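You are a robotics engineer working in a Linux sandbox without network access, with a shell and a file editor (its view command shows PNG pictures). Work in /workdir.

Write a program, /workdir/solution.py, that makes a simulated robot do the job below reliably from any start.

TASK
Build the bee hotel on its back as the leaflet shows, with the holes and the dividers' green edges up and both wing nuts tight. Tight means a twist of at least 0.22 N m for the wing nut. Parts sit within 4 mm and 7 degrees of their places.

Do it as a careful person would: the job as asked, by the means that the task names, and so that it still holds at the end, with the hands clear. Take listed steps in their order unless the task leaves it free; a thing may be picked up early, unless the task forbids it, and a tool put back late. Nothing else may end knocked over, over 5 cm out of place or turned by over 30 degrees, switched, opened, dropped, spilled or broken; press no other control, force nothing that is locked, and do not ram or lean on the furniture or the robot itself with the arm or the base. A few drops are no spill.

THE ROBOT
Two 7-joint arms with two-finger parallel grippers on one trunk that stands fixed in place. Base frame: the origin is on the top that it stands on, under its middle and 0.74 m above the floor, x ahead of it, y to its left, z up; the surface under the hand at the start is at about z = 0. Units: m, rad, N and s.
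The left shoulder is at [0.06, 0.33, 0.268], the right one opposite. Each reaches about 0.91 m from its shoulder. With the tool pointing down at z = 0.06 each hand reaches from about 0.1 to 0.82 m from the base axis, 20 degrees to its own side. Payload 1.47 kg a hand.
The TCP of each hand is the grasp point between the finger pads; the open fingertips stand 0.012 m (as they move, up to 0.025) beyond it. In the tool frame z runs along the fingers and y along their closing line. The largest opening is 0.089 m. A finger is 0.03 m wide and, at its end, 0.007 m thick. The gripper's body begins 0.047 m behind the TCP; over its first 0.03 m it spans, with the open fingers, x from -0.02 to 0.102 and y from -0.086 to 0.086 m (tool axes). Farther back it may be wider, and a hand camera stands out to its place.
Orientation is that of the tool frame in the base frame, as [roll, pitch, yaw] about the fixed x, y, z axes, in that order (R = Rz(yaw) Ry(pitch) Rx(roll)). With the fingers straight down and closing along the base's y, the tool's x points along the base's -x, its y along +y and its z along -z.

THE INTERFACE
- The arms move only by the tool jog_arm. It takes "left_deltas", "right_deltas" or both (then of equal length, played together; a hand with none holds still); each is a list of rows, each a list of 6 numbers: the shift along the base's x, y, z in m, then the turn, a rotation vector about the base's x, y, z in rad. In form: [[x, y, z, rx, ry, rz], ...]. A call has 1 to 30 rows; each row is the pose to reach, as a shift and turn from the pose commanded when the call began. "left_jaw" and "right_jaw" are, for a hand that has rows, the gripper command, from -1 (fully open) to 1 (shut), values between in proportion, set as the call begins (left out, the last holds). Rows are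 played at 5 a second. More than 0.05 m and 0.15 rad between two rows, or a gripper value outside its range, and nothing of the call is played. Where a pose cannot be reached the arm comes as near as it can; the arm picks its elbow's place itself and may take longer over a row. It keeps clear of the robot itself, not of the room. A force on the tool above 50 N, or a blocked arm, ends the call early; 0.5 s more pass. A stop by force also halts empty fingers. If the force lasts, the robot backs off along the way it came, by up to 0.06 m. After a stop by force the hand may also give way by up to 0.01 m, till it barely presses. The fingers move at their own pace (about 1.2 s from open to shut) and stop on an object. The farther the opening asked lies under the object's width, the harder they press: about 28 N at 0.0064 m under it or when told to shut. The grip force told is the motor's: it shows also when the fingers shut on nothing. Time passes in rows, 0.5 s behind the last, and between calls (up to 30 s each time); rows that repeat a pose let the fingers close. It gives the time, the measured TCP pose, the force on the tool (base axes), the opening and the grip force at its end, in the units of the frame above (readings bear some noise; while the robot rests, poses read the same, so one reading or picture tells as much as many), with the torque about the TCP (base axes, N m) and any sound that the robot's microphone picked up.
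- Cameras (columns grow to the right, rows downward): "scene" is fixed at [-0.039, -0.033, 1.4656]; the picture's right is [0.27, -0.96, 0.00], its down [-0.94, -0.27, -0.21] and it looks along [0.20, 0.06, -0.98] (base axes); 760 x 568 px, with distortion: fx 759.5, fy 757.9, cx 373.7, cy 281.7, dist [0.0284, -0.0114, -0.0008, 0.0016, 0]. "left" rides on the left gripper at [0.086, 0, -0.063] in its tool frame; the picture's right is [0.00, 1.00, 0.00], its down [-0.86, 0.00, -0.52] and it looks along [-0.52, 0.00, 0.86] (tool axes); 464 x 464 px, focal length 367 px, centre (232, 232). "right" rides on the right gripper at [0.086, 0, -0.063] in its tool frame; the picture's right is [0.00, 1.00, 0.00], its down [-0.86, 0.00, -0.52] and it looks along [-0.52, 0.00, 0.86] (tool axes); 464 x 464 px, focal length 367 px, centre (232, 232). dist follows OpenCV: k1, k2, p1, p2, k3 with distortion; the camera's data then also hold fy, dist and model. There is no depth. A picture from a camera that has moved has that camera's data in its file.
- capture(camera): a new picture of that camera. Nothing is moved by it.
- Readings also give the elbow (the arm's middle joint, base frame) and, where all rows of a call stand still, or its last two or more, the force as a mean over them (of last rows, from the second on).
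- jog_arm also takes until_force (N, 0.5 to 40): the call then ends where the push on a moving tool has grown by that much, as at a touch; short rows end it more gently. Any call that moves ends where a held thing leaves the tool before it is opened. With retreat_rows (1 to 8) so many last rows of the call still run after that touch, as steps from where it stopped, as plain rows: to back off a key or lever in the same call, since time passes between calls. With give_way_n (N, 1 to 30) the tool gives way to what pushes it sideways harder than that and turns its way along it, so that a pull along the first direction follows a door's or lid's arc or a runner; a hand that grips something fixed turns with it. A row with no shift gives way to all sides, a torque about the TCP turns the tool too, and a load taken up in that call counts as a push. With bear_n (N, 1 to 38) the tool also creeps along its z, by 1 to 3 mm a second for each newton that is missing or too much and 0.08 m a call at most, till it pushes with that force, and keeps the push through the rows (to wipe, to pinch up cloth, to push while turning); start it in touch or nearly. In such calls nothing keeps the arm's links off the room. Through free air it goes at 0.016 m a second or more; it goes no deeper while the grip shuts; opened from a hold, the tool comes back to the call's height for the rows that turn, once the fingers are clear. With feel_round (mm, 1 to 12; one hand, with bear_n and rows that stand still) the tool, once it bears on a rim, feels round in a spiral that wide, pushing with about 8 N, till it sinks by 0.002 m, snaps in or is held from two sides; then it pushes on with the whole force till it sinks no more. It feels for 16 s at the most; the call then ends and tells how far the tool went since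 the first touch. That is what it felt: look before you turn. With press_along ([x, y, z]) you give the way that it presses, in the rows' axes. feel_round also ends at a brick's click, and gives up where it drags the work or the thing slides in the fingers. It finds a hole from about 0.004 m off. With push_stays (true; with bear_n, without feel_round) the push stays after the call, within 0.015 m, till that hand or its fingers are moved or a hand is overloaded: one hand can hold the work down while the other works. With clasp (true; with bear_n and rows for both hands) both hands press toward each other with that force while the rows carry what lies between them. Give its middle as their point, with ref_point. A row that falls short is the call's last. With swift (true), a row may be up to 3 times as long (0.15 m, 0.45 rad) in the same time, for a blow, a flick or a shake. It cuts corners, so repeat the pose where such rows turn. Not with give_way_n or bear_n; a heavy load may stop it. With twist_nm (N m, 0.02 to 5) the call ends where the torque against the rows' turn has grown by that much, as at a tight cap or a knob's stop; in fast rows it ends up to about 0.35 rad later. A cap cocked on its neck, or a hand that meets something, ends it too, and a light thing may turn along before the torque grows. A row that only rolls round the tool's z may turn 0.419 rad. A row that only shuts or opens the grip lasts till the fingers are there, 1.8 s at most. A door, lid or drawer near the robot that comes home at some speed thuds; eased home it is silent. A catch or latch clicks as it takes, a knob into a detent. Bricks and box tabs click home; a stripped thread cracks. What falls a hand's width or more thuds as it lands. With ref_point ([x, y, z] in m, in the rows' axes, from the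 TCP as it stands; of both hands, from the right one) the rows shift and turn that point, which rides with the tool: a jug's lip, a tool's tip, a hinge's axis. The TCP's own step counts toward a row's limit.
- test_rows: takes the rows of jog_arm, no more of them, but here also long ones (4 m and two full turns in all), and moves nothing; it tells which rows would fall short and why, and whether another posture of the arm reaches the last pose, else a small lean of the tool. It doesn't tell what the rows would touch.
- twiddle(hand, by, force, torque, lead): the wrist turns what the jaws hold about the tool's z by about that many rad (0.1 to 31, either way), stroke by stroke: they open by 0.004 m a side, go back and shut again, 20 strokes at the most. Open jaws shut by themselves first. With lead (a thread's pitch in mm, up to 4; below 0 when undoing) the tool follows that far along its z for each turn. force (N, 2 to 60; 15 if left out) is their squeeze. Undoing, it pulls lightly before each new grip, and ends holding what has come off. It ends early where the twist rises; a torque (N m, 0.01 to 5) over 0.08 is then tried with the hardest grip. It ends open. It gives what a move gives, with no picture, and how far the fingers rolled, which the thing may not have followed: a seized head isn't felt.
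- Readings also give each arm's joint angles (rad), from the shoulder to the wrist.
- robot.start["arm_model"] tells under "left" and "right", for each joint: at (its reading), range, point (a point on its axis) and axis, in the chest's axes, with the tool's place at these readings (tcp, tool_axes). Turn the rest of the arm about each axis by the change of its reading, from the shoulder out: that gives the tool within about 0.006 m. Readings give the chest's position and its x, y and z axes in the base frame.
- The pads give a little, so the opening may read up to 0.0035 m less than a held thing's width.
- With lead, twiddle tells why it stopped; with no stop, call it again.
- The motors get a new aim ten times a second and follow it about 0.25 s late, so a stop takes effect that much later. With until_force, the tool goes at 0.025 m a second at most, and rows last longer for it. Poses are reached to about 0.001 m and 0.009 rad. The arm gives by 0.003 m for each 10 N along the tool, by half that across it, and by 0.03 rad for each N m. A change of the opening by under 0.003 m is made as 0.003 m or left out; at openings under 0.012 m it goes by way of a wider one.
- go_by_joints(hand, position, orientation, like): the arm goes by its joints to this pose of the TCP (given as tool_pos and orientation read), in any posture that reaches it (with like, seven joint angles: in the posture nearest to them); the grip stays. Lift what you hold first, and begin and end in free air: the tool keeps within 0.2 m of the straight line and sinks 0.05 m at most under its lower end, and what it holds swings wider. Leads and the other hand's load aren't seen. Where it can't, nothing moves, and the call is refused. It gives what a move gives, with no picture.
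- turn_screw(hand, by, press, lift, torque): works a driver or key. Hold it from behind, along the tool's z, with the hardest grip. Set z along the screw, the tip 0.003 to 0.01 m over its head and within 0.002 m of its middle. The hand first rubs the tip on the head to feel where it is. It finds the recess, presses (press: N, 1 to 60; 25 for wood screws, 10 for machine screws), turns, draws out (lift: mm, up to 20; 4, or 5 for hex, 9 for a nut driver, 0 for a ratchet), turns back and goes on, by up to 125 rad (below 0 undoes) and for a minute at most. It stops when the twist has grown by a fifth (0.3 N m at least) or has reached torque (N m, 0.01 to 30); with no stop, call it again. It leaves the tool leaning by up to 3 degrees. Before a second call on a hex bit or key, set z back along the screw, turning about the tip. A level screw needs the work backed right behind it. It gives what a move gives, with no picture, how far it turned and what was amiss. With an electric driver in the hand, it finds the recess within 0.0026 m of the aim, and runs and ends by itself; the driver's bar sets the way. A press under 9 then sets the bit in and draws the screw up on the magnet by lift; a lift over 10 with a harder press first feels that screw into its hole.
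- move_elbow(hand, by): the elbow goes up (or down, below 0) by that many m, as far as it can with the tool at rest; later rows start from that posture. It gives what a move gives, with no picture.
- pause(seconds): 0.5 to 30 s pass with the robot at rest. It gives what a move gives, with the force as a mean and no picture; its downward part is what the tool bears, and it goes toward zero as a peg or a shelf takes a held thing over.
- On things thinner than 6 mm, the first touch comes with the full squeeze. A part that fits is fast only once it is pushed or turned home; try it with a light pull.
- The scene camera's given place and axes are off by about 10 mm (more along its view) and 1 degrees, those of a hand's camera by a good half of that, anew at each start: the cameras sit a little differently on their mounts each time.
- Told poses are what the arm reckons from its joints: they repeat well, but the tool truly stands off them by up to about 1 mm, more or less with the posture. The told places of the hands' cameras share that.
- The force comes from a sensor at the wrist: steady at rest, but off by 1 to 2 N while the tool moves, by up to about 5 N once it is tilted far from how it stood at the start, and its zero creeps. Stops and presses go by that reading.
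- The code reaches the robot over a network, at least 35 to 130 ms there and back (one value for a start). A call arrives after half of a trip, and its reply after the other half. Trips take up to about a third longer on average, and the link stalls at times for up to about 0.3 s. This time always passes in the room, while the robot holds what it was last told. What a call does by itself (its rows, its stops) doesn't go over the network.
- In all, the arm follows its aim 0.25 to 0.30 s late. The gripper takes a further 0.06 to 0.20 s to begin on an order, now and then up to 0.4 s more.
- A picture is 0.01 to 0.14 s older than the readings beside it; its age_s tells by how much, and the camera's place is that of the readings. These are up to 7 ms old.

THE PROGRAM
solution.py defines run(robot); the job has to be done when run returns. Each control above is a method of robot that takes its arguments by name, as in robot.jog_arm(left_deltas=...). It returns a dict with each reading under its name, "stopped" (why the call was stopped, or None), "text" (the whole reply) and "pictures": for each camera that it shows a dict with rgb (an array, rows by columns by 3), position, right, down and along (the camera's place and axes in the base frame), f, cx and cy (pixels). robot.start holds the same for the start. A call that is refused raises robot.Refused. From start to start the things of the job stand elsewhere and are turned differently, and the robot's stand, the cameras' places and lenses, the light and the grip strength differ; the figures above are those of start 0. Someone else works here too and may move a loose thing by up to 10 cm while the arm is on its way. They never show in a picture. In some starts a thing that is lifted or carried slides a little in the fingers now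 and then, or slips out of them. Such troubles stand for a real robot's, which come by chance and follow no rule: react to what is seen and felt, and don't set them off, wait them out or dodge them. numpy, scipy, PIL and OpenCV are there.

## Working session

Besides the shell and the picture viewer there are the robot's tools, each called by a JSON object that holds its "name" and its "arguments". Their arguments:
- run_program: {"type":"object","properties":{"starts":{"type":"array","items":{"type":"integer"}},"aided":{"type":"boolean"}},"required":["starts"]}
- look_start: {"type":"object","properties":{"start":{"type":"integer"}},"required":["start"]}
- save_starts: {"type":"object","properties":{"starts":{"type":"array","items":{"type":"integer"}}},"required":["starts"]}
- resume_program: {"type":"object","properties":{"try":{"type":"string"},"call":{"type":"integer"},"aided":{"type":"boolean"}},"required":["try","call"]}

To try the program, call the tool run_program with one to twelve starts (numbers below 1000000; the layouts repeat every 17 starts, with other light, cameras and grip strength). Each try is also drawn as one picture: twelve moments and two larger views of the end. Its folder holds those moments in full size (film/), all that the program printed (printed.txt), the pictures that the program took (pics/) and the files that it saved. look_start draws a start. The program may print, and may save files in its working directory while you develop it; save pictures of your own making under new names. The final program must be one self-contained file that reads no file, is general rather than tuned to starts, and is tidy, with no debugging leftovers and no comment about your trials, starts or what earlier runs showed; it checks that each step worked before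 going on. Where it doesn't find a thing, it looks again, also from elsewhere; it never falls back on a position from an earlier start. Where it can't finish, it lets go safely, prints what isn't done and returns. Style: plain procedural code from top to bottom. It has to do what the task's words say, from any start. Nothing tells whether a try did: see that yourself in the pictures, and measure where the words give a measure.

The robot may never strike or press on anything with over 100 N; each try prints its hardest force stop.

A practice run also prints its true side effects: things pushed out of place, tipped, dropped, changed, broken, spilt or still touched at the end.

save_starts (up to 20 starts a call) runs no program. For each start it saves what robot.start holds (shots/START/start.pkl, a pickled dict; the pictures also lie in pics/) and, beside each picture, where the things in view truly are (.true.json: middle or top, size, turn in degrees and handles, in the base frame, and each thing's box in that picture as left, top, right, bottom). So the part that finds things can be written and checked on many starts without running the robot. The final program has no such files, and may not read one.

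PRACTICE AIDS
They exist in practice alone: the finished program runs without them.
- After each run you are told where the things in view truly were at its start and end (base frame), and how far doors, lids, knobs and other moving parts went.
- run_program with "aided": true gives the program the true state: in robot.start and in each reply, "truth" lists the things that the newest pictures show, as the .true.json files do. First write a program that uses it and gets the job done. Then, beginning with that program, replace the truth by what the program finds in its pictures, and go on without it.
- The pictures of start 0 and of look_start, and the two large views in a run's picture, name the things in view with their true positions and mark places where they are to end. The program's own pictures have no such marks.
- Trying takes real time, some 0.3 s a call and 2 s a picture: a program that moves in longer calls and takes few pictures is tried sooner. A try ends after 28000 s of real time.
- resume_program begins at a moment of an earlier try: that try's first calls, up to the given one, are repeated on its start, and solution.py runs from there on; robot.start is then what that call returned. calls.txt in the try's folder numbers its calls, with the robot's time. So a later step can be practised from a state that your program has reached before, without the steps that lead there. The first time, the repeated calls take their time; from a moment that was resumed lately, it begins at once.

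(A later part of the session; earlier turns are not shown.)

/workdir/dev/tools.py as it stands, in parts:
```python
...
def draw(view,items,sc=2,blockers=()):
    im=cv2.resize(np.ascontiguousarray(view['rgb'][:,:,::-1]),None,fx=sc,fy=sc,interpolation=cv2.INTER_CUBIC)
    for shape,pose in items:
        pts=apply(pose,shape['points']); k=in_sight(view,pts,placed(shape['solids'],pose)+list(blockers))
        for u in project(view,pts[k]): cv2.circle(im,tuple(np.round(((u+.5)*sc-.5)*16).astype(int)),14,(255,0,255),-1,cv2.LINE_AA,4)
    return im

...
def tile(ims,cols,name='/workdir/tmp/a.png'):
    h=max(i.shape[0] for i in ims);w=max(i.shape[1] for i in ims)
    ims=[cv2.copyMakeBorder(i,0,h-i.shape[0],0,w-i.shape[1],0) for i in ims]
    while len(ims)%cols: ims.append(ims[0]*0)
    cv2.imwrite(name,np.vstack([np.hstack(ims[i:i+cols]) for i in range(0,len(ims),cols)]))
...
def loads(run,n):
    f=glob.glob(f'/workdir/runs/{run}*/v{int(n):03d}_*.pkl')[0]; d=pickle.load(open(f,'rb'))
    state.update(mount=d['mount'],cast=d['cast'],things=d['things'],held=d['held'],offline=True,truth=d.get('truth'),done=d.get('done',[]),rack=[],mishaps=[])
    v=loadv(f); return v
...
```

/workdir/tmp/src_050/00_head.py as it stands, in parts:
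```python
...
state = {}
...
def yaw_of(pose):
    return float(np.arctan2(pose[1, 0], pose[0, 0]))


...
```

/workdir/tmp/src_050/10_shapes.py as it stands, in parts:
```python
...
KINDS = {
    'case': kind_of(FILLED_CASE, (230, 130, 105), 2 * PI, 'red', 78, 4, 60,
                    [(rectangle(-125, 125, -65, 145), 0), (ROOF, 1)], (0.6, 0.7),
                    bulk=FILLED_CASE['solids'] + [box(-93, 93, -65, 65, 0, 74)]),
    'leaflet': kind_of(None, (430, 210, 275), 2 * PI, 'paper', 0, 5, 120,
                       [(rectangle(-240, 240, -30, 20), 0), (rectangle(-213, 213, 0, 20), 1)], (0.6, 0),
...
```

{"name": "run_program", "arguments": {"starts": [109,110,111,112,113,114,115,116,117,118,119,120], "aided": true}}

```text
start 109: the program ran to its end; ended at 506 s after 275 calls; force stops 0; side effects: none; picture: runs/051_start109/film.png
truly, at the start (base frame, m): hotel case middle [0.241, 0.043, 0.053], turned 116.0 degrees; long divider middle [0.318, 0.3, 0.039], turned -90.0 degrees; short divider middle [0.242, 0.3, 0.039], turned -90.0 degrees; short divider middle [0.28, 0.3, 0.039], turned -90.0 degrees; drilled block middle [0.321, -0.368, 0.033], turned -144.0 degrees; drilled block middle [0.411, -0.213, 0.033], turned 118.0 degrees; drilled log middle [0.168, -0.27, 0.033], turned -2.0 degrees; drilled log middle [0.585, -0.311, 0.033], turned 98.0 degrees; cane bundle middle [0.427, -0.139, 0.033], turned 0.0 degrees; cane bundle middle [0.498, 0.082, 0.033], turned 102.0 degrees; mesh guard middle [0.44, 0.355, 0.01], turned -88.0 degrees; wing nut middle [0.467, -0.043, 0.008], turned 151.0 degrees; wing nut middle [0.279, -0.277, 0.008], turned 167.0 degrees; leaflet middle [0.655, 0.01, 0.133], turned -93.0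 degrees
truly, at the end (base frame, m): hotel case middle [0.24, 0.043, 0.053], turned 116.0 degrees; long divider middle [0.268, 0.057, 0.041], turned -64.0 degrees; short divider middle [0.28, 0.031, 0.041], turned 26.0 degrees; short divider middle [0.31, 0.22, 0.018], turned -103.0 degrees; drilled block middle [0.321, -0.368, 0.033], turned -144.0 degrees; drilled block middle [0.411, -0.213, 0.033], turned 118.0 degrees; drilled log middle [0.168, -0.27, 0.033], turned -2.0 degrees; drilled log middle [0.585, -0.311, 0.033], turned 98.0 degrees; cane bundle middle [0.427, -0.139, 0.033], turned 0.0 degrees; cane bundle middle [0.498, 0.082, 0.033], turned 102.0 degrees; mesh guard middle [0.44, 0.355, 0.01], turned -88.0 degrees; wing nut middle [0.467, -0.043, 0.008], turned 151.0 degrees; wing nut middle [0.279, -0.277, 0.008], turned 167.0 degrees; leaflet middle [0.655, 0.01, 0.133], turned -93.0 degrees
Not finished: the flat short divider is not where it was. Still to be fitted: short divider, block, block, log, log, cane bundle, cane bundle, guard, wing nut, wing nut.

start 110: the program ran to its end; ended at 976 s after 580 calls; force stops 0; side effects: none; picture: runs/051_start110/film.png
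truly, at the start (base frame, m): hotel case middle [0.331, 0.152, 0.053], turned -72.0 degrees; long divider middle [0.268, 0.4, 0.039], turned -90.0 degrees; short divider middle [0.192, 0.4, 0.039], turned -90.0 degrees; short divider middle [0.23, 0.4, 0.039], turned -90.0 degrees; drilled block middle [0.35, -0.297, 0.033], turned 173.0 degrees; drilled block middle [0.161, 0.115, 0.033], turned -77.0 degrees; drilled log middle [0.373, -0.128, 0.033], turned 3.0 degrees; drilled log middle [0.405, -0.049, 0.033], turned 105.0 degrees; cane bundle middle [0.263, -0.17, 0.033], turned -80.0 degrees; cane bundle middle [0.187, -0.162, 0.033], turned -120.0 degrees; mesh guard middle [0.506, 0.516, 0.01], turned -163.0 degrees; wing nut middle [0.111, 0.18, 0.008], turned 88.0 degrees; wing nut middle [0.091, 0.104, 0.008], turned 135.0 degrees; leaflet middle [0.589, 0.084, 0.133], turned -85.0 degrees
truly, at the end (base frame, m): hotel case middle [0.331, 0.152, 0.053], turned -73.0 degrees; long divider middle [0.301, 0.143, 0.041], turned -73.0 degrees; short divider middle [0.293, 0.17, 0.041], turned 17.0 degrees; short divider middle [0.309, 0.116, 0.041], turned 17.0 degrees; drilled block middle [0.291, 0.081, 0.041], turned -73.0 degrees; drilled block middle [0.313, 0.205, 0.041], turned 17.0 degrees; drilled log middle [0.258, 0.189, 0.041], turned 43.0 degrees; drilled log middle [0.344, 0.097, 0.041], turned 103.0 degrees; cane bundle middle [0.328, 0.15, 0.041], turned -78.0 degrees; cane bundle middle [0.274, 0.134, 0.041], turned -133.0 degrees; mesh guard middle [0.3, 0.143, 0.086], turned 107.0 degrees; wing nut middle [0.271, 0.242, 0.106], turned -101.0 degrees; wing nut middle [0.331, 0.043, 0.106], turned 171.0 degrees

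start 111: the program ran to its end; ended at 952 s after 549 calls; force stops 0; side effects: none; picture: runs/051_start111/film.png
truly, at the start (base frame, m): hotel case middle [0.421, 0.014, 0.053], turned -93.0 degrees; long divider middle [0.318, 0.25, 0.039], turned -90.0 degrees; short divider middle [0.242, 0.25, 0.039], turned -90.0 degrees; short divider middle [0.28, 0.25, 0.039], turned -90.0 degrees; drilled block middle [0.319, -0.267, 0.033], turned -126.0 degrees; drilled block middle [0.223, 0.083, 0.033], turned 139.0 degrees; drilled log middle [0.098, -0.052, 0.033], turned 161.0 degrees; drilled log middle [0.274, -0.378, 0.033], turned 72.0 degrees; cane bundle middle [0.186, -0.048, 0.033], turned -102.0 degrees; cane bundle middle [0.555, -0.381, 0.033], turned 120.0 degrees; mesh guard middle [0.547, 0.3, 0.01], turned -135.0 degrees; wing nut middle [0.351, -0.178, 0.008], turned 179.0 degrees; wing nut middle [0.462, -0.155, 0.008], turned -176.0 degrees; leaflet middle [0.657, -0.116, 0.133], turned -94.0 degrees
truly, at the end (base frame, m): hotel case middle [0.42, 0.015, 0.053], turned -94.0 degrees; long divider middle [0.389, 0.016, 0.041], turned -94.0 degrees; short divider middle [0.387, -0.012, 0.041], turned 176.0 degrees; short divider middle [0.39, 0.044, 0.041], turned -4.0 degrees; drilled block middle [0.42, 0.069, 0.041], turned -95.0 degrees; drilled block middle [0.357, -0.037, 0.041], turned 86.0 degrees; drilled log middle [0.412, -0.041, 0.041], turned 91.0 degrees; drilled log middle [0.365, 0.075, 0.041], turned 146.0 degrees; cane bundle middle [0.361, 0.02, 0.041], turned -99.0 degrees; cane bundle middle [0.416, 0.015, 0.041], turned -89.0 degrees; mesh guard middle [0.388, 0.017, 0.086], turned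 86.0 degrees; wing nut middle [0.396, 0.121, 0.106], turned -147.0 degrees; wing nut middle [0.381, -0.087, 0.106], turned 149.0 degrees

start 112: the program ran to its end; ended at 911 s after 553 calls; force stops 0; side effects: none; picture: runs/051_start112/film.png
truly, at the start (base frame, m): hotel case middle [0.385, 0.023, 0.053], turned -87.0 degrees; long divider middle [0.318, 0.25, 0.039], turned -90.0 degrees; short divider middle [0.242, 0.25, 0.039], turned -90.0 degrees; short divider middle [0.28, 0.25, 0.039], turned -90.0 degrees; drilled block middle [0.613, -0.258, 0.033], turned -175.0 degrees; drilled block middle [0.212, -0.341, 0.033], turned -161.0 degrees; drilled log middle [0.545, -0.236, 0.033], turned 86.0 degrees; drilled log middle [0.146, -0.131, 0.033], turned -148.0 degrees; cane bundle middle [0.328, -0.3, 0.033], turned -131.0 degrees; cane bundle middle [0.343, -0.183, 0.033], turned 66.0 degrees; mesh guard middle [0.445, 0.309, 0.01], turned -93.0 degrees; wing nut middle [0.252, -0.143, 0.008], turned 123.0 degrees; wing nut middle [0.203, 0.086, 0.008], turned 71.0 degrees; leaflet middle [0.637, 0.05, 0.133], turned -90.0 degrees
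truly, at the end (base frame, m): hotel case middle [0.385, 0.022, 0.053], turned -88.0 degrees; long divider middle [0.354, 0.021, 0.041], turned -87.0 degrees; short divider middle [0.355, -0.006, 0.041], turned -178.0 degrees; short divider middle [0.353, 0.049, 0.041], turned 2.0 degrees; drilled block middle [0.327, -0.035, 0.041], turned -88.0 degrees; drilled block middle [0.38, 0.078, 0.041], turned -88.0 degrees; drilled log middle [0.324, 0.076, 0.041], turned 152.0 degrees; cane bundle middle [0.383, 0.022, 0.041], turned -83.0 degrees; cane bundle middle [0.325, 0.021, 0.041], turned 98.0 degrees; mesh guard middle [0.353, 0.022, 0.086], turned -88.0 degrees; wing nut middle [0.35, 0.125, 0.106], turned 5.0 degrees

start 113: the program ran to its end; ended at 2369 s after 1430 calls; force stops 0; side effects: none; picture: runs/051_start113/film.png
truly, at the start (base frame, m): hotel case middle [0.382, 0.117, 0.053], turned -89.0 degrees; long divider middle [0.318, 0.35, 0.039], turned -90.0 degrees; short divider middle [0.242, 0.35, 0.039], turned -90.0 degrees; short divider middle [0.28, 0.35, 0.039], turned -90.0 degrees; drilled block middle [0.208, -0.02, 0.033], turned 38.0 degrees; drilled block middle [0.371, -0.133, 0.033], turned 102.0 degrees; drilled log middle [0.147, -0.113, 0.033], turned 17.0 degrees; drilled log middle [0.316, -0.215, 0.033], turned 64.0 degrees; cane bundle middle [0.57, -0.245, 0.033], turned -175.0 degrees; cane bundle middle [0.405, -0.275, 0.033], turned -152.0 degrees; mesh guard middle [0.454, 0.407, 0.01], turned -93.0 degrees; wing nut middle [0.386, -0.032, 0.008], turned 159.0 degrees; wing nut middle [0.19, 0.17, 0.008], turned -36.0 degrees; leaflet middle [0.652, 0.161, 0.133], turned -89.0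 degrees
truly, at the end (base frame, m): hotel case middle [0.382, 0.118, 0.053], turned -89.0 degrees; long divider middle [0.351, 0.118, 0.041], turned -90.0 degrees; short divider middle [0.352, 0.146, 0.041], turned -180.0 degrees; short divider middle [0.351, 0.089, 0.041], turned -179.0 degrees; drilled block middle [0.379, 0.173, 0.041], turned 90.0 degrees; drilled block middle [0.323, 0.061, 0.041], turned 180.0 degrees; drilled log middle [0.38, 0.062, 0.041], turned -35.0 degrees; drilled log middle [0.323, 0.174, 0.041], turned 96.0 degrees; cane bundle middle [0.378, 0.118, 0.041], turned -150.0 degrees; cane bundle middle [0.322, 0.117, 0.041], turned -83.0 degrees; mesh guard middle [0.35, 0.118, 0.086], turned 91.0 degrees; wing nut middle [0.352, 0.014, 0.106], turned 122.0 degrees; wing nut middle [0.556, 0.387, 0.01], turned -48.0 degrees
Not finished: the nut on both wings is not where it was. Still to be fitted: wing nut.

start 114: the program ran to its end; ended at 948 s after 571 calls; force stops 0; side effects: none; picture: runs/051_start114/film.png
truly, at the start (base frame, m): hotel case middle [0.406, 0.11, 0.053], turned -77.0 degrees; long divider middle [0.318, 0.35, 0.039], turned -90.0 degrees; short divider middle [0.242, 0.35, 0.039], turned -90.0 degrees; short divider middle [0.28, 0.35, 0.039], turned -90.0 degrees; drilled block middle [0.214, 0.202, 0.033], turned 104.0 degrees; drilled block middle [0.278, -0.187, 0.033], turned -144.0 degrees; drilled log middle [0.221, -0.038, 0.033], turned -96.0 degrees; drilled log middle [0.459, -0.114, 0.033], turned -63.0 degrees; cane bundle middle [0.327, -0.296, 0.033], turned 50.0 degrees; cane bundle middle [0.489, -0.271, 0.033], turned 76.0 degrees; mesh guard middle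 [0.421, 0.425, 0.01], turned -84.0 degrees; wing nut middle [0.131, -0.036, 0.008], turned -19.0 degrees; wing nut middle [0.174, -0.221, 0.008], turned -123.0 degrees; leaflet middle [0.661, 0.095, 0.133], turned -93.0 degrees
truly, at the end (base frame, m): hotel case middle [0.406, 0.107, 0.053], turned -77.0 degrees; long divider middle [0.376, 0.1, 0.041], turned -77.0 degrees; short divider middle [0.371, 0.127, 0.041], turned -167.0 degrees; short divider middle [0.382, 0.072, 0.041], turned -167.0 degrees; drilled block middle [0.392, 0.16, 0.041], turned 102.0 degrees; drilled block middle [0.362, 0.039, 0.041], turned -79.0 degrees; drilled log middle [0.417, 0.051, 0.041], turned -74.0 degrees; drilled log middle [0.336, 0.149, 0.041], turned -17.0 degrees; cane bundle middle [0.348, 0.094, 0.041], turned 107.0 degrees; cane bundle middle [0.402, 0.107, 0.041], turned 98.0 degrees; mesh guard middle [0.375, 0.099, 0.086], turned -77.0 degrees; wing nut middle [0.399, -0.001, 0.106], turned 87.0 degrees; wing nut middle [0.353, 0.201, 0.106], turned 14.0 degrees

start 115: the program ran to its end; ended at 933 s after 564 calls; force stops 0; side effects: none; picture: runs/051_start115/film.png
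truly, at the start (base frame, m): hotel case middle [0.351, 0.059, 0.053], turned -89.0 degrees; long divider middle [0.318, 0.3, 0.039], turned -90.0 degrees; short divider middle [0.242, 0.3, 0.039], turned -90.0 degrees; short divider middle [0.28, 0.3, 0.039], turned -90.0 degrees; drilled block middle [0.407, -0.156, 0.033], turned -99.0 degrees; drilled block middle [0.49, -0.137, 0.033], turned 160.0 degrees; drilled log middle [0.346, -0.31, 0.033], turned 121.0 degrees; drilled log middle [0.121, -0.162, 0.033], turned -58.0 degrees; cane bundle middle [0.264, -0.38, 0.033], turned -38.0 degrees; cane bundle middle [0.326, -0.133, 0.033], turned 174.0 degrees; mesh guard middle [0.571, 0.414, 0.01], turned 33.0 degrees; wing nut middle [0.43, -0.264, 0.008], turned 44.0 degrees; wing nut middle [0.16, -0.022, 0.008], turned 41.0 degrees; leaflet middle [0.654, 0.0, 0.133], turned -85.0 degrees
truly, at the end (base frame, m): hotel case middle [0.35, 0.058, 0.053], turned -90.0 degrees; long divider middle [0.319, 0.058, 0.041], turned -90.0 degrees; short divider middle [0.32, 0.03, 0.041], turned 180.0 degrees; short divider middle [0.319, 0.086, 0.041], turned 0.0 degrees; drilled block middle [0.292, 0.002, 0.041], turned -2.0 degrees; drilled block middle [0.347, 0.113, 0.041], turned -91.0 degrees; drilled log middle [0.292, 0.114, 0.041], turned -156.0 degrees; drilled log middle [0.348, 0.002, 0.041], turned -36.0 degrees; cane bundle middle [0.292, 0.057, 0.041], turned 22.0 degrees; cane bundle middle [0.346, 0.058, 0.041], turned 156.0 degrees; mesh guard middle [0.318, 0.058, 0.086], turned -90.0 degrees; wing nut middle [0.32, 0.163, 0.106], turned 5.0 degrees; wing nut middle [0.319, -0.045, 0.106], turned 123.0 degrees

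start 116: the program ran to its end; ended at 895 s after 552 calls; force stops 0; side effects: none; picture: runs/051_start116/film.png
truly, at the start (base frame, m): hotel case middle [0.383, -0.103, 0.053], turned 75.0 degrees; long divider middle [0.318, 0.2, 0.039], turned -90.0 degrees; short divider middle [0.242, 0.2, 0.039], turned -90.0 degrees; short divider middle [0.28, 0.2, 0.039], turned -90.0 degrees; drilled block middle [0.132, -0.129, 0.033], turned -65.0 degrees; drilled block middle [0.322, -0.291, 0.033], turned -153.0 degrees; drilled log middle [0.269, -0.43, 0.033], turned 175.0 degrees; drilled log middle [0.495, -0.374, 0.033], turned 44.0 degrees; cane bundle middle [0.195, -0.225, 0.033], turned 99.0 degrees; cane bundle middle [0.514, -0.475, 0.033], turned 70.0 degrees; mesh guard middle [0.433, 0.22, 0.01], turned -82.0 degrees; wing nut middle [0.336, -0.377, 0.008], turned 132.0 degrees; wing nut middle [0.381, -0.48, 0.008], turned -58.0 degrees; leaflet middle [0.664, -0.078, 0.133], turned -94.0 degrees
truly, at the end (base frame, m): hotel case middle [0.384, -0.101, 0.053], turned 75.0 degrees; short divider middle [0.421, -0.083, 0.041], turned 165.0 degrees; short divider middle [0.407, -0.137, 0.041], turned -15.0 degrees; drilled block middle [0.454, -0.063, 0.041], turned -105.0 degrees; drilled block middle [0.371, -0.156, 0.041], turned 164.0 degrees; drilled log middle [0.4, -0.049, 0.041], turned -101.0 degrees; drilled log middle [0.426, -0.171, 0.041], turned 70.0 degrees; cane bundle middle [0.44, -0.119, 0.041], turned 70.0 degrees; cane bundle middle [0.386, -0.103, 0.041], turned 135.0 degrees; mesh guard middle [0.415, -0.11, 0.086], turned -105.0 degrees; wing nut middle [0.441, -0.009, 0.106], turned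 49.0 degrees; wing nut middle [0.387, -0.21, 0.106], turned 136.0 degrees

start 117: the program ran to its end; ended at 958 s after 577 calls; force stops 0; side effects: none; picture: runs/051_start117/film.png
truly, at the start (base frame, m): hotel case middle [0.312, 0.042, 0.053], turned -176.0 degrees; long divider middle [0.268, 0.3, 0.039], turned -90.0 degrees; short divider middle [0.192, 0.3, 0.039], turned -90.0 degrees; short divider middle [0.23, 0.3, 0.039], turned -90.0 degrees; drilled block middle [0.228, -0.353, 0.033], turned 57.0 degrees; drilled block middle [0.344, -0.155, 0.033], turned -79.0 degrees; drilled log middle [0.419, -0.106, 0.033], turned 90.0 degrees; drilled log middle [0.136, -0.16, 0.033], turned 180.0 degrees; cane bundle middle [0.407, -0.302, 0.033], turned -172.0 degrees; cane bundle middle [0.314, -0.275, 0.033], turned 9.0 degrees; mesh guard middle [0.396, 0.321, 0.01], turned 95.0 degrees; wing nut middle [0.263, -0.181, 0.008], turned -51.0 degrees; wing nut middle [0.11, 0.087, 0.008], turned 160.0 degrees; leaflet middle [0.609, 0.143, 0.133], turned -92.0 degrees
truly, at the end (base frame, m): hotel case middle [0.311, 0.043, 0.053], turned -177.0 degrees; long divider middle [0.309, 0.074, 0.041], turned -177.0 degrees; short divider middle [0.281, 0.072, 0.041], turned 93.0 degrees; short divider middle [0.337, 0.075, 0.041], turned 94.0 degrees; drilled block middle [0.253, 0.099, 0.041], turned 94.0 degrees; drilled block middle [0.368, 0.051, 0.041], turned -177.0 degrees; drilled log middle [0.364, 0.104, 0.041], turned 58.0 degrees; drilled log middle [0.254, 0.042, 0.041], turned -112.0 degrees; cane bundle middle [0.311, 0.045, 0.041], turned -117.0 degrees; cane bundle middle [0.309, 0.101, 0.041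], turned 63.0 degrees; mesh guard middle [0.31, 0.075, 0.086], turned -177.0 degrees; wing nut middle [0.413, 0.08, 0.106], turned 144.0 degrees; wing nut middle [0.206, 0.068, 0.106], turned 95.0 degrees

start 118: the program ran to its end; ended at 926 s after 565 calls; force stops 0; side effects: none; picture: runs/051_start118/film.png
truly, at the start (base frame, m): hotel case middle [0.225, -0.045, 0.053], turned -58.0 degrees; long divider middle [0.318, 0.25, 0.039], turned -90.0 degrees; short divider middle [0.242, 0.25, 0.039], turned -90.0 degrees; short divider middle [0.28, 0.25, 0.039], turned -90.0 degrees; drilled block middle [0.439, -0.009, 0.033], turned -56.0 degrees; drilled block middle [0.171, -0.263, 0.033], turned 50.0 degrees; drilled log middle [0.472, -0.179, 0.033], turned 104.0 degrees; drilled log middle [0.488, -0.312, 0.033], turned 91.0 degrees; cane bundle middle [0.393, -0.388, 0.033], turned 171.0 degrees; cane bundle middle [0.388, -0.245, 0.033], turned 49.0 degrees; mesh guard middle [0.563, 0.295, 0.01], turned 2.0 degrees; wing nut middle [0.461, -0.074, 0.008], turned -19.0 degrees; wing nut middle [0.288, -0.296, 0.008], turned 64.0 degrees; leaflet middle [0.656, -0.043, 0.133], turned -90.0 degrees
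truly, at the end (base frame, m): hotel case middle [0.226, -0.048, 0.053], turned -59.0 degrees; long divider middle [0.199, -0.064, 0.041], turned -58.0 degrees; short divider middle [0.185, -0.04, 0.041], turned 31.0 degrees; short divider middle [0.214, -0.087, 0.041], turned -148.0 degrees; drilled block middle [0.206, -0.125, 0.041], turned -58.0 degrees; drilled block middle [0.194, -0.001, 0.041], turned 121.0 degrees; drilled log middle [0.254, -0.097, 0.041], turned 57.0 degrees; drilled log middle [0.146, -0.03, 0.041], turned -178.0 degrees; cane bundle middle [0.222, -0.049, 0.041], turned -119.0 degrees; cane bundle middle [0.175, -0.08, 0.041], turned 64.0 degrees; mesh guard middle [0.199, -0.064, 0.086], turned -59.0 degrees; wing nut middle [0.254, -0.152, 0.106], turned 105.0 degrees; wing nut middle [0.145, 0.025, 0.106], turned -78.0 degrees

start 119: the program ran to its end; ended at 894 s after 548 calls; force stops 0; side effects: none; picture: runs/051_start119/film.png
truly, at the start (base frame, m): hotel case middle [0.408, 0.051, 0.053], turned -87.0 degrees; long divider middle [0.318, 0.35, 0.039], turned -90.0 degrees; short divider middle [0.242, 0.35, 0.039], turned -90.0 degrees; short divider middle [0.28, 0.35, 0.039], turned -90.0 degrees; drilled block middle [0.203, 0.121, 0.033], turned 138.0 degrees; drilled block middle [0.512, -0.115, 0.033], turned -31.0 degrees; drilled log middle [0.254, -0.283, 0.033], turned -4.0 degrees; drilled log middle [0.364, -0.208, 0.033], turned -82.0 degrees; cane bundle middle [0.272, -0.195, 0.033], turned 85.0 degrees; cane bundle middle [0.147, -0.131, 0.033], turned -136.0 degrees; mesh guard middle [0.45, 0.432, 0.01], turned 97.0 degrees; wing nut middle [0.217, -0.047, 0.008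], turned -136.0 degrees; wing nut middle [0.312, -0.359, 0.008], turned 93.0 degrees; leaflet middle [0.659, 0.16, 0.133], turned -88.0 degrees
truly, at the end (base frame, m): hotel case middle [0.407, 0.052, 0.053], turned -88.0 degrees; long divider middle [0.376, 0.05, 0.041], turned -87.0 degrees; short divider middle [0.377, 0.023, 0.041], turned -178.0 degrees; short divider middle [0.375, 0.078, 0.041], turned -178.0 degrees; drilled block middle [0.352, -0.005, 0.041], turned 93.0 degrees; drilled block middle [0.401, 0.108, 0.041], turned 2.0 degrees; drilled log middle [0.406, -0.006, 0.041], turned 36.0 degrees; drilled log middle [0.347, 0.105, 0.041], turned -28.0 degrees; cane bundle middle [0.403, 0.051, 0.041], turned 84.0 degrees; cane bundle middle [0.349, 0.048, 0.041], turned -155.0 degrees; mesh guard middle [0.376, 0.05, 0.086], turned -88.0 degrees; wing nut middle [0.372, 0.154, 0.106], turned -113.0 degrees; wing nut middle [0.381, -0.054, 0.106], turned 154.0 degrees

start 120: the program ran to its end; ended at 613 s after 362 calls; force stops 0; side effects: none; picture: runs/051_start120/film.png
truly, at the start (base frame, m): hotel case middle [0.353, 0.007, 0.053], turned -101.0 degrees; long divider middle [0.268, 0.3, 0.039], turned -90.0 degrees; short divider middle [0.192, 0.3, 0.039], turned -90.0 degrees; short divider middle [0.23, 0.3, 0.039], turned -90.0 degrees; drilled block middle [0.294, -0.214, 0.033], turned 20.0 degrees; drilled block middle [0.171, 0.084, 0.033], turned 130.0 degrees; drilled log middle [0.173, -0.223, 0.033], turned 126.0 degrees; drilled log middle [0.193, -0.377, 0.033], turned -101.0 degrees; cane bundle middle [0.412, -0.383, 0.033], turned 145.0 degrees; cane bundle middle [0.374,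 -0.248, 0.033], turned -110.0 degrees; mesh guard middle [0.497, 0.399, 0.01], turned -63.0 degrees; wing nut middle [0.076, 0.191, 0.008], turned -145.0 degrees; wing nut middle [0.164, 0.018, 0.008], turned -158.0 degrees; leaflet middle [0.593, 0.01, 0.133], turned -92.0 degrees
truly, at the end (base frame, m): hotel case middle [0.353, 0.007, 0.053], turned -101.0 degrees; long divider middle [0.323, 0.013, 0.041], turned 79.0 degrees; short divider middle [0.318, -0.014, 0.041], turned 169.0 degrees; short divider middle [0.329, 0.04, 0.041], turned 169.0 degrees; drilled block middle [0.362, -0.14, 0.024], turned -113.0 degrees; drilled block middle [0.286, -0.035, 0.041], turned 169.0 degrees; drilled log middle [0.173, -0.223, 0.033], turned 126.0 degrees; drilled log middle [0.193, -0.377, 0.033], turned -101.0 degrees; cane bundle middle [0.412, -0.383, 0.033], turned 145.0 degrees; cane bundle middle [0.374, -0.248, 0.033], turned -110.0 degrees; mesh guard middle [0.497, 0.399, 0.01], turned -63.0 degrees; wing nut middle [0.076, 0.191, 0.008], turned -145.0 degrees; wing nut middle [0.164, 0.018, 0.008], turned -158.0 degrees
Not finished: the lying block cannot be reached. Still to be fitted: block, log, log, cane bundle, cane bundle, guard, wing nut, wing nut.
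```

```bash
cd /workdir/dev; python3 sum.py 051 | grep "==\|TROUBLE\|trouble\|fell short\|refused\|pressed\|down:\|last:\|stop:" | grep -v "left the tool" | cut -c1-130
```

```text
== 051_start109
   long divider | 76 144s TROUBLE the long divider has slid in the fingers
   short divide | 121 218s TROUBLE the short divider has slipped out of the fingers
   short divide | 143 254s TROUBLE the short divider has slid in the fingers
   flat short d | 181 317s TROUBLE the flat short divider is not where it was
   flat short d | 194 343s TROUBLE the flat short divider is not where it was
   flat short d | 207 369s TROUBLE the flat short divider is not where it was
   flat short d | 220 395s TROUBLE the flat short divider is not where it was
   flat short d | 233 422s TROUBLE the flat short divider is not where it was
   flat short d | 246 448s TROUBLE the flat short divider is not where it was
   flat short d | 259 475s TROUBLE the flat short divider is not where it was
   flat short d | 272 501s TROUBLE the flat short divider is not where it was
   failed tests 0 ; last: 272 501s checkpoint 2
== 051_start110
   failed tests 23 ; last: 577 967s checkpoint 12
== 051_start111
   failed tests 1 ; last: 546 945s checkpoint 12
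== 051_start112
   failed tests 0 ; last: 550 905s checkpoint 12
== 051_start113
   short divide | 100 188s TROUBLE the short divider has slid in the fingers
   short divide | 145 261s TROUBLE the short divider has slid in the fingers
   log right co | 230 398s TROUBLE the log is not between the fingers
   lying nut le | 370 625s TROUBLE the lying nut has slipped out of the fingers
   lying nut le | 376 632s TROUBLE the standing nut cannot be reached
   standing nut | 586 1016s TROUBLE the nut on both wings cannot be reached
   standing nut | 703 1153s TROUBLE the nut on both wings is not where it was
   standing nut | 790 1287s TROUBLE the upturned nut does not stand as it did
   standing nut | 793 1292s TROUBLE the standing nut cannot be reached
   standing nut | 813 1334s fell short [-0.027 0.0018 -0.2127] [0.0029 0.0145 0.0615] [-0.646, -0.283, 2.601, 1.457, -0.098, 1.595
   nut on both | 842 1396s TROUBLE the nut on both wings is not where it was
   nut on both | 862 1434s TROUBLE the nut on both wings is not where it was
   nut on both | 951 1577s TROUBLE the upturned nut does not stand as it did
   nut on both | 954 1582s TROUBLE the standing nut cannot be reached
   nut on both | 1044 1725s TROUBLE the upturned nut does not stand as it did
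   nut on both | 1047 1730s TROUBLE the standing nut cannot be reached
   nut on both | 1138 1876s TROUBLE the upturned nut does not stand as it did
   nut on both | 1141 1881s TROUBLE the standing nut cannot be reached
   nut on both | 1185 1964s TROUBLE the nut on both wings is not where it was
   nut on both | 1273 2101s TROUBLE the upturned nut does not stand as it did
   nut on both | 1276 2106s TROUBLE the standing nut cannot be reached
   nut on both | 1297 2147s TROUBLE the nut on both wings is not where it was
   nut on both | 1386 2286s TROUBLE the upturned nut does not stand as it did
   nut on both | 1389 2291s TROUBLE the standing nut cannot be reached
   nut on both | 1427 2365s TROUBLE the nut on both wings is not where it was
   failed tests 70 ; last: 1427 2365s checkpoint 11
== 051_start114
   block right  | 176 309s down: short by 1.5472 force [-0.8 0.3 0.6]
   block right  | 186 329s NOTE pressed 1.2414
   guard left c | 285 477s TROUBLE the guard is not between the fingers
   failed tests 2 ; last: 568 942s checkpoint 12
== 051_start115
   log right co | 189 323s TROUBLE the log is not between the fingers
   failed tests 2 ; last: 561 925s checkpoint 12
== 051_start116
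   failed tests 1 ; last: 549 890s checkpoint 12
== 051_start117
   block left c | 142 261s TROUBLE the block is not between the fingers
   failed tests 0 ; last: 574 950s checkpoint 12
== 051_start118
   failed tests 6 ; last: 562 918s checkpoint 12
== 051_start119
   failed tests 1 ; last: 545 887s checkpoint 12
== 051_start120
   long divider | 77 150s TROUBLE the long divider has slipped out of the fingers
   long divider | 103 192s down: short by 15.4886 force [ 0.6 0.8 -1. ]
   long divider | 113 211s NOTE pressed 0.1414
   long divider | 117 221s NOTE pressed 0.1414
   block left c | 176 309s TROUBLE the block has slipped out of the fingers
   block right  | 207 359s TROUBLE the lying block cannot be reached
   upturned blo | 222 384s TROUBLE the upturned block is not where it was
   upturned blo | 228 392s TROUBLE the upturned block is not where it was
   upturned blo | 231 397s TROUBLE the lying block cannot be reached
   upturned blo | 236 406s TROUBLE the lying block cannot be reached
   upturned blo | 236 406s TROUBLE the lying block cannot be reached
   upturned blo | 242 414s TROUBLE the lying block cannot be reached
   upturned blo | 245 419s TROUBLE the lying block cannot be reached
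   upturned blo | 254 432s TROUBLE the lying block cannot be reached
   upturned blo | 344 587s TROUBLE the upturned block is not where it was
   upturned blo | 362 613s TROUBLE the lying block cannot be reached
   failed tests 0 ; last: 362 613s checkpoint 4
```

```bash
cd /workdir/dev; awk '$1>=143 && $1<=196' ../runs/051_start109/log.txt | cut -c1-170 | head -50; ls ../runs/051_start109 | grep "^v1[4-9]" | tr '\n' ' '
```

```text
143 254s    in hand 1.0 [2. 0. 0.] [-0.  0.  0.] width 0.006 TRUE [ 0.3  0.3 -3.7] yaw 0.4 tilt 4
143 254s TROUBLE the short divider has slid in the fingers
143 254s checkpoint 1
146 262s    stop: stopped in row 26 (left hand): the force on the tool changed by as much as was asked; the commanded pose now l
146 262s    NOTE set down [0.42 0.16] [ 0.371  -0.409   6.4962] [0.  0.3 0.8]
154 272s pick short divider left cost 0.8795 at [0.42 0.16] lean 0.55 [-0.229, -0.906, 1.222, 2.805, 0.579, 0.609, 0.794]
155 272s      seen short divider 0.9206 1.0 [0.4209 0.16  ] 0.3664
155 272s      seen flat short divider 0.743 0.5171 [0.3021 0.2218] 1.4054
158 276s    near 0.032 0.9082 [-0.2257 -0.0901] -0.0002 TRUE [-0.  -0.2  0. ] yaw 0.0 tilt 0
160 279s    near 0 0.8387 [0.2879 0.0201] 0.0002 TRUE [ 0.2 -0.   0. ] yaw 0.0 tilt 0
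162 281s    side push -0.2724 0.006
162 281s    width 0.006 force [-0.5  0.5  0.5]
165 286s put short divider cost 0.3979 [-0.028  0.   ] 0 0 [-0.136, -1.073, 1.295, 2.461, 0.538, 1.082, 1.157]
166 286s    in hand 1.0 [-0.6 -0.  -0. ] [ 0.   0.  -0.1] width 0.006 TRUE [ 0.2 -0.5 -0.2] yaw -0.2 tilt 0
166 286s    case 0.9316 [-0.5968 -0.0481] 0.047 TRUE [-0.4 -0.2  0.5] yaw 0.3 tilt 0
167 289s    aimed [-0.2882  0.7462  0.4887] 1.005
168 289s    in hand 1.0 [ 0. -0. -0.] [-0.  0. -0.] width 0.006 TRUE [-1.  -0.5 -0.1] yaw 0.2 tilt 0
168 289s    case 0.8764 [-0.0281 -0.1733] 0.0795 TRUE [-0.6 -0.2  0.5] yaw 0.2 tilt 0
169 290s    aimed [-0.1975  0.8264  0.5882] 1.005
170 297s    stop: stopped in row 30 (left hand): the force on the tool changed by as much as was asked; the commanded pose now l
170 297s    down: short by 0.6882 force [-0.4  0.5  0.8]
174 301s    case 0.8627 [ 0.0256 -0.1313] -0.1884 TRUE [-0.7 -0.4  0.5] yaw 0.4 tilt 0
174 301s    sits short divider 1.0 [0.582  0.3974] 0.2348 TRUE [-0.4  0.1  0. ] yaw 0.2 tilt 0
174 301s checkpoint 2
179 315s pick flat short divider right cost 1.1013 at [0.3089 0.2199] lean 0.0 [0.707, 0.536, 0.503, 1.752, -0.312, 0.932, -0.023]
181 317s      seen flat short divider 0.8373 0.3962 [0.3095 0.2219] 1.279
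181 317s    NOTE not recognised, share there 0.3982
181 317s TROUBLE the flat short divider is not where it was
181 317s checkpoint 2
189 332s      seen flat short divider 0.7907 0.8303 [0.3078 0.2204] -1.7685
193 343s pick flat short divider right cost 1.0525 at [0.3078 0.2204] lean 0.0 [0.737, 0.527, 0.468, 1.756, -0.288, 0.923, -0.052]
194 343s      seen flat short divider 0.837 0.3789 [0.3098 0.2227] 1.2752
194 343s    NOTE not recognised, share there 0.4047
194 343s TROUBLE the flat short divider is not where it was
194 343s checkpoint 2
v143_left.pkl v155_left.pkl v158_left.pkl v160_left.pkl v166_left.pkl v168_left.pkl v174_left.pkl v181_right.pkl v189_left.pkl v194_right.pkl 
```

```bash
cd /workdir/dev; python3 tools.py 051_start109 3 1.0 155 181 189; cat > t.py <<'EOF'
from tools import *
v=loads('051_start109',189)
print([t for t in v['truth'] if 'divider' in t['name'] or 'rack' in t['name']])
EOF
python3 t.py; sed -n '95,162p' ../src/25_find.py
```

```text
[{'name': 'long divider', 'centre': [0.268, 0.057, 0.041], 'size': [0.168, 0.006, 0.066], 'yaw': -64.0, 'tilt': 0, 'foot_top_z': [0.008, 0.074]}, {'name': 'short divider', 'centre': [0.28, 0.031, 0.041], 'size': [0.112, 0.006, 0.066], 'yaw': 26.0, 'tilt': 0, 'foot_top_z': [0.008, 0.074]}, {'name': 'short divider', 'centre': [0.31, 0.22, 0.018], 'size': [0.112, 0.006, 0.066], 'yaw': -103.0, 'tilt': 93, 'foot_top_z': [0.0, 0.035]}]
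        if yaw == 0 or len(kind['pattern'][0][0]) == 4:
            spread = correlate(plan * plan, mask) - correlate(plan, mask) ** 2 / mask.sum()
            spread = np.sqrt(np.maximum(spread, 0) + mask.sum() * 0.07 ** 2)
        score = correlate(plan, values) / spread
        yaws[score > best] = yaw
        best = np.maximum(best, score)
    if near is not None:
        best[np.linalg.norm(grid[..., :2] - centre, axis=2) > reach] = -1
    found = []
    while best.max() > kind['least'][0] and len(found) < 14:
        at = np.unravel_index(best.argmax(), best.shape)
        found.append((float(best[at]), flat(*grid[at][:2], yaws[at], foot)))
        best[np.linalg.norm(grid - grid[at], axis=2) < 0.028] = -1
    return found


def things(*names):
    return [thing for thing in state['things'] if thing['kind'] in names]


def at_hand(*names):
    return [thing for thing in things(*names) if thing.get('blocked', 0) < 3]


def bulk_of(some):
    return [solid for thing in some for solid in placed(KINDS[thing['kind']]['bulk'], thing['pose'])]


def forget(thing):
    state['things'] = [other for other in state['things'] if other is not thing]


def locate(view, name, pose, reach, step, blockers=()):
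    """The upright pose near this one that fits the picture best, and the share of edges that fit."""
    view, shape = edge_view(view, name, pose), KINDS[name]['shape']
    pose = search_pose(view, shape, pose, {0: (reach, step), 1: (reach, step), 5: (0.075, 0.015)}, blockers)
    return fit_pose(view, shape, pose, (0, 1, 5), blockers)


def recognise(view, name, near=None, reach=0.13, foot=None):
    """Things of this kind in the picture, as (share of edges, kind, pose): by their pattern and then by their edges."""
    kind, found = KINDS[name], []
    larger = {'case', 'leaflet', 'guard', 'long divider'} - {name} if foot is None and name != 'case' else ()
    screens = POSTS + bulk_of(things(*larger))
    if name in NUTS + FALLEN_INSERTS + FLAT_DIVIDERS:
        screens += state['rack'] + bulk_of(things('short divider', *INSERTS, *(FALLEN_INSERTS if name in NUTS else ())))
    for _, pose in matches(view, name, near, reach, kind['foot'] if foot is None else foot):
        score = _  #DEV
        if hidden(camera_of(view)[:3, 3], apply(pose, [(0, 0, kind['level'] - 3 * MM)]), screens)[0]:
            continue
        if name in DIVIDERS and foot is None and state['rack'] and clearance([pose], np.zeros((1, 3)), state['rack']) > 0:
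            pose = at_height(pose, 0)
        step, count = kind['pixel'] * MM / 2, int(kind['period'] / kind['turns'] / 0.3)
        turns = (0, PI) if name in FLAT_DIVIDERS else 0.15 * np.arange(-count, count + 1)
        pose, share = max((locate(view, name, pose @ flat(0, 0, turn), 8 * step, step, screens) for turn in turns),
                          key=lambda result: result[1])
        log('     seen', name, score, share, pose[:2, 3], yaw_of(pose))  #DEV
        if share > kind['least'][1] and all(norm((pose - other)[:2, 3]) > 0.02 for _, _, other in found):
            found.append((share, name, pose))
    return found


def nearest_turn(pose, like, period):
    """The same place, turned by whole periods to be nearest to a known pose."""
    turn = yaw_of(inverse(pose) @ like)
    return pose @ flat(0, 0, turn - wrap(turn, period))
```

View /workdir/tmp/a.png

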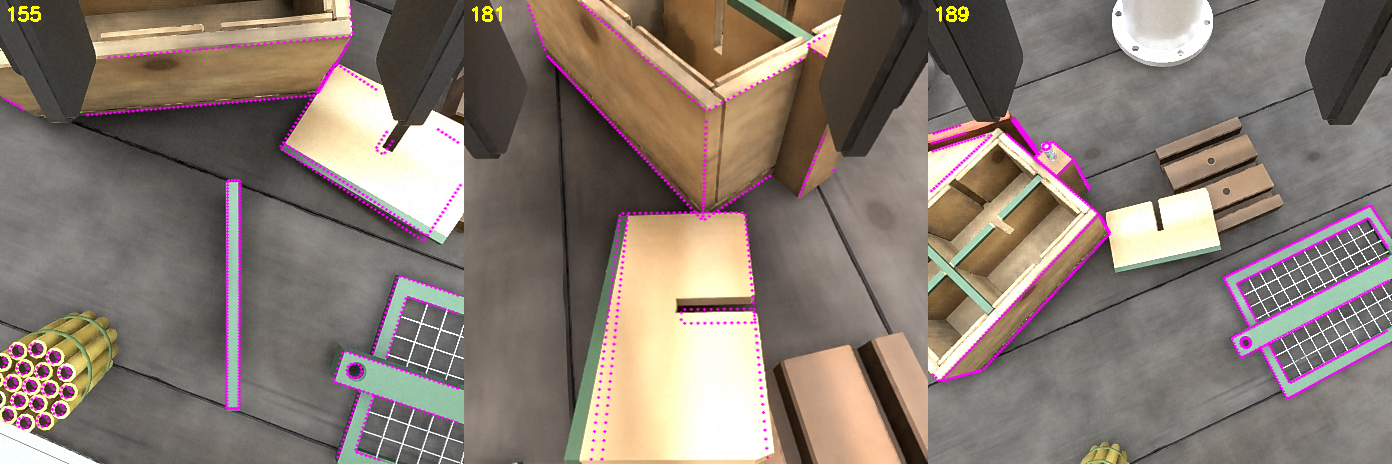

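```bash
cd /workdir/dev; awk '$1>=176 && $1<=362' ../runs/051_start120/log.txt | grep -v "seen" | cut -c1-150 | head -50; ls ../runs/051_start120 | grep "^v\(1[7-9]\|2[0-5]\)" | tr '\n' ' '; echo; awk '$1>=365 && $1<=800' ../runs/051_start113/log.txt | grep -v "seen\|test:\|straighten\|no route" | cut -c1-150 | head -30;  ls ../runs/051_start113 | grep "^v\(3[67]\|5[6-9]\|70\|7[89]\)" | tr '\n' ' '
```

```text
176 309s    stop: stopped in row 6 (left hand): the held thing left the tool; the commanded pose is now the measured one
176 309s TROUBLE the block has slipped out of the fingers
176 309s checkpoint 3
184 324s    NOTE straighten right False [-1.843, 0.742, 2.756, 2.489, -0.351, 1.082, 0.304]
187 334s pick block right cost 0.0366 at [0.1716 0.0839] lean 0.0 [0.6, -0.042, 0.705, 2.321, 0.037, 0.848, 0.576]
191 337s    near 0.032 1.0 [ 0.0019 -0.0022] -0.0002 TRUE [-0.5 -0.3  0.5] yaw -0.3 tilt 0
193 340s    near 0 1.0 [-0.1575  0.1624] 0.0008 TRUE [-0.3 -0.3  0.5] yaw -0.3 tilt 0
195 343s    width 0.0474 force [0.1 0.  0.7]
198 347s put block cost 0.0212 [ 0.056 -0.028] 0 0 [0.56, -0.291, 0.346, 2.477, 0.117, 0.942, -0.55]
199 347s    in hand 0.9222 [-0.   0.   0.4] [ 0.   0.  -0.1] width 0.0474 TRUE [-0.6 -0.9 -0.1] yaw 0.2 tilt 0
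199 347s    case 0.8874 [-0.9665 -0.0569] 0.0748 TRUE [-0.2 -1.1  0.5] yaw -0.0 tilt 0
200 350s    aimed [-0.1569  0.2985 -0.4929] 0.829
201 350s    in hand 0.9433 [ 0.1  0.  -0.1] [-0.  0.  0.] width 0.0474 TRUE [-0.3 -0.2 -0.1] yaw -0.2 tilt 0
201 350s    case 0.7286 [0.7817 0.0775] -0.1668 TRUE [-0.1 -0.2  0.5] yaw 0.2 tilt 0
202 351s    aimed [0.1663 0.4926 0.2428] 0.831
203 356s    down: short by 0.7387 force [ 0.6 -0.7  2.6]
207 359s    case 0.8635 [-0.7585  0.1053] 0.1425 TRUE [-0.4 -1.   0.5] yaw 0.0 tilt 0
207 359s    sits block 1.0 [-1.048  1.831] -0.166 TRUE [-0.8  0.   0.5] yaw 0.2 tilt 0
207 359s checkpoint 4
207 359s TROUBLE the lying block cannot be reached
207 359s checkpoint 4
221 384s pick upturned block right cost 0.0193 at [0.2833 0.2071] lean 0.0 [0.623, 0.546, 0.681, 1.667, -0.382, 1.066, -0.195]
222 384s    NOTE not recognised, share there 0.1945
222 384s TROUBLE the upturned block is not where it was
222 384s checkpoint 4
227 392s pick upturned block right cost 1.9603 at [0.2625 0.2831] lean 0.0 [1.002, 0.71, 0.368, 1.304, -0.255, 1.173, 1.391]
228 392s    NOTE not recognised, share there 0.355
228 392s TROUBLE the upturned block is not where it was
228 392s checkpoint 4
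231 397s TROUBLE the lying block cannot be reached
231 397s checkpoint 4
236 406s TROUBLE the lying block cannot be reached
236 406s checkpoint 4
236 406s TROUBLE the lying block cannot be reached
236 406s checkpoint 4
242 414s TROUBLE the lying block cannot be reached
242 414s checkpoint 4
245 419s TROUBLE the lying block cannot be reached
245 419s checkpoint 4
254 432s TROUBLE the lying block cannot be reached
254 432s checkpoint 4
343 587s drag upturned block left 1.0668 0 [0.03 0.   0.  ]
344 587s    NOTE not recognised, share there 0.3775
344 587s TROUBLE the upturned block is not where it was
344 587s checkpoint 4
362 613s TROUBLE the lying block cannot be reached
362 613s checkpoint 4
v171_left.pkl v184_right.pkl v188_right.pkl v191_right.pkl v193_right.pkl v199_right.pkl v201_right.pkl v207_right.pkl v213_right.pkl v216_right.pkl v219_right.pkl v222_right.pkl v228_right.pkl v236_left.pkl v239_left.pkl v242_left.pkl v245_left.pkl v248_left.pkl v251_left.pkl v254_left.pkl v257_left.pkl 
365 615s    near 0 0.9857 [ 0.0719 -0.0655] -0.0015 TRUE [0.7 0.  0. ] yaw 0.4 tilt 90
367 618s    width 0.0375 force [ 0.   0.5 -0.4]
370 625s    stop: stopped in row 16 (left hand): the held thing left the tool; the commanded pose is now the measured one
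370 625s TROUBLE the lying nut has slipped out of the fingers
370 625s checkpoint 10
376 632s TROUBLE the standing nut cannot be reached
376 632s checkpoint 10
387 659s pick lying nut left cost 3.9835 at [ 0.386  -0.0321] lean 0.3 [0.654, 0.421, 0.349, 1.847, -0.386, 1.148, 2.564]
391 662s    near 0.032 1.0 [ 0.0085 -0.2584] 0.0077 TRUE [0.2 0.6 0. ] yaw -0.0 tilt 90
393 665s    near 0 0.9857 [-0.1498 -0.0428] 0.001 TRUE [0.1 0.7 0. ] yaw -0.1 tilt 90
395 668s    width 0.0372 force [ 0.1  0.5 -0.2]
398 677s tip at 1.3 [0.48 0.46] 0.7792 [0.168, -0.073, -0.463, 2.199, -0.037, 1.011, -1.37]
399 679s    tilted [-0.351, 0.59, -0.548, 2.096, 1.279, 1.745, -2.74] [0.2392, 0.4249, 0.4859]
401 687s    stop: stopped in row 3 (left hand): the force on the tool changed by as much as was asked; the commanded pose now li
401 687s    set down [0.4977 0.4258 4.028 ] [ 0.6  0.8 -0.9]
405 694s pick standing nut left cost 0.196 at [0.48 0.46] lean 0.0 [0.138, 0.079, -0.442, 2.323, 0.056, 0.749, -1.443]
409 698s    near 0.032 0.9844 [ 0.0624 -0.6563] 0.0005 TRUE [-0.7  1.  -0.5] yaw 0.3 tilt 0
411 702s    near 0 0.9113 [-0.191  -0.4305] -0.0035 TRUE [-0.7  1.5 -0.5] yaw 0.5 tilt 0
413 705s    width 0.0375 force [ 0.   1.1 -0.4]
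416 712s nut on 0.104 cost -0.9362
417 712s    in hand 0.8723 [ 0.2  0.1 -0. ] [-0.  -0.  -2.3] width 0.0375 TRUE [-0.3 -0.1 -0.2] yaw -2.4 tilt 1
417 712s    case 0.8211 [ 0.1707 -0.3526] 0.2118 TRUE [0.7 0.3 0.5] yaw 0.6 tilt 0
418 714s    aimed [-0.76   -0.6105 -0.064 ] 0.871
419 714s    in hand 0.8346 [-0.  -0.1  0. ] [-0.   0.  -0.3] width 0.0375 TRUE [-0.2 -0.5 -0.7] yaw -2.6 tilt 1
419 714s    case 0.7987 [0.2136 0.028 ] 0.005 TRUE [0.7 0.6 0.5] yaw 0.6 tilt 0
420 715s    aimed [-0.5593 -0.2277  0.3558] 0.86
421 715s    in hand 0.859 [ 0.  0. -0.] [-0.   0.   0.1] width 0.0375 TRUE [-0.3 -0.6  0.1] yaw -2.4 tilt 1
421 715s    case 0.8029 [0.0579 0.0242] 0.0062 TRUE [0.7 0.6 0.5] yaw 0.6 tilt 0
422 717s    aimed [-1.0826 -0.678   0.5732] 0.819
423 717s    in hand 0.8224 [-0. -0.  0.] [ 0.   0.  -0.2] width 0.0375 TRUE [ 0.5  0.4 -0.7] yaw -2.6 tilt 1
v360_left.pkl v363_left.pkl v365_left.pkl v376_left.pkl v379_left.pkl v589_left.pkl v592_left.pkl v595_left.pkl v598_left.pkl v703_right.pkl v780_right.pkl v784_right.pkl v790_left.pkl v796_left.pkl v799_left.pkl 
```

```bash
cd /workdir/dev; cat > t.py <<'EOF'
from tools import *
ims=[]
for run,ns in (('051_start120',(213,222,236)),('051_start113',(376,703,790))):
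  for n in ns:
    v=loads(run,n); items=[(KINDS[t['kind']]['shape'],t['pose']) for t in state['things'] if KINDS[t['kind']]['shape']]
    im=np.ascontiguousarray(draw(v,items,0.95)[::-1,::-1]); cv2.putText(im,str(n),(5,20),0,0.6,(0,255,255),2); ims.append(im)
    print(n,[(t['kind'],t['pose'][:2,3].round(3).tolist(),round(yaw_of(t['pose']),2),t.get('blocked')) for t in state['things'] if 'nut' in t['kind'] and '113' in run or 'block' in t['kind']],[(t['centre'],t['yaw'],t['tilt']) for t in v['truth'] if ('nut' if '113' in run else 'block') in t['name']])
tile(ims,3)
EOF
python3 t.py; awk '$1>=586' ../runs/051_start113/log.txt | grep "pick\|drag\|set down\|tip at" | cut -c1-130 | head -20
```

```text
213 [('lying block', [0.362, -0.14], 2.75, 3)] [([0.362, -0.14, 0.024], -113.0, 90), ([0.286, -0.035, 0.041], 169.0, 0)]
222 [('lying block', [0.363, -0.141], 2.74, 3), ('upturned block', [0.283, 0.207], 0.04, None)] [([0.362, -0.14, 0.024], -113.0, 90), ([0.286, -0.035, 0.041], 169.0, 0)]
236 [('lying block', [0.363, -0.141], 2.74, 3), ('lying block', [0.234, 0.279], -0.0, 3)] [([0.362, -0.14, 0.024], -113.0, 90), ([0.286, -0.035, 0.041], 169.0, 0)]
376 [('lying nut', [0.386, -0.032], 2.77, None)] [([0.386, -0.032, 0.008], 159.0, 90), ([0.556, 0.387, 0.01], -48.0, 0)]
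703 [('standing nut', [0.556, 0.387], -0.84, 3), ('nut on both wings', [-0.056, 0.116], -1.53, 0)] [([0.352, 0.014, 0.106], 122.0, 0), ([0.556, 0.387, 0.01], -48.0, 0)]
790 [('upturned nut', [0.557, 0.385], -0.84, 0)] [([0.352, 0.014, 0.106], 122.0, 0), ([0.556, 0.387, 0.01], -48.0, 0)]
702 1153s drag nut on both wings right 1.7989 0.05 [-0.026  0.015  0.   ]
789 1287s drag upturned nut left 2.9062 0.05 [0.   0.06 0.  ]
841 1396s pick nut on both wings right cost 1.9626 at [-0.0576  0.1316] lean 0.3 [1.171, 0.511, 0.922, 1.929, -0.691, 1.201, -0.55
861 1434s pick nut on both wings right cost 1.9648 at [-0.058   0.1318] lean 0.3 [1.155, 0.518, 0.946, 1.932, -0.71, 1.203, -0.548
950 1577s drag upturned nut left 2.9128 0.05 [0.   0.06 0.  ]
1043 1725s drag upturned nut left 2.8841 0.05 [0.   0.06 0.  ]
1137 1876s drag upturned nut left 2.8757 0.05 [0.   0.06 0.  ]
1184 1964s pick nut on both wings right cost 1.9636 at [-0.0575  0.1305] lean 0.3 [1.166, 0.504, 0.927, 1.937, -0.691, 1.194, -0.5
1272 2101s drag upturned nut left 2.9095 0.05 [0.   0.06 0.  ]
1296 2147s pick nut on both wings right cost 1.9647 at [-0.0581  0.1303] lean 0.3 [1.265, 0.447, 0.803, 1.948, -0.618, 1.15, -0.61
1385 2286s drag upturned nut left 2.9044 0.05 [0.   0.06 0.  ]
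1426 2365s pick nut on both wings right cost 1.4767 at [-0.056   0.1344] lean 0.15 [1.07, 0.398, 0.904, 2.044, -0.532, 0.998, -0.7
```

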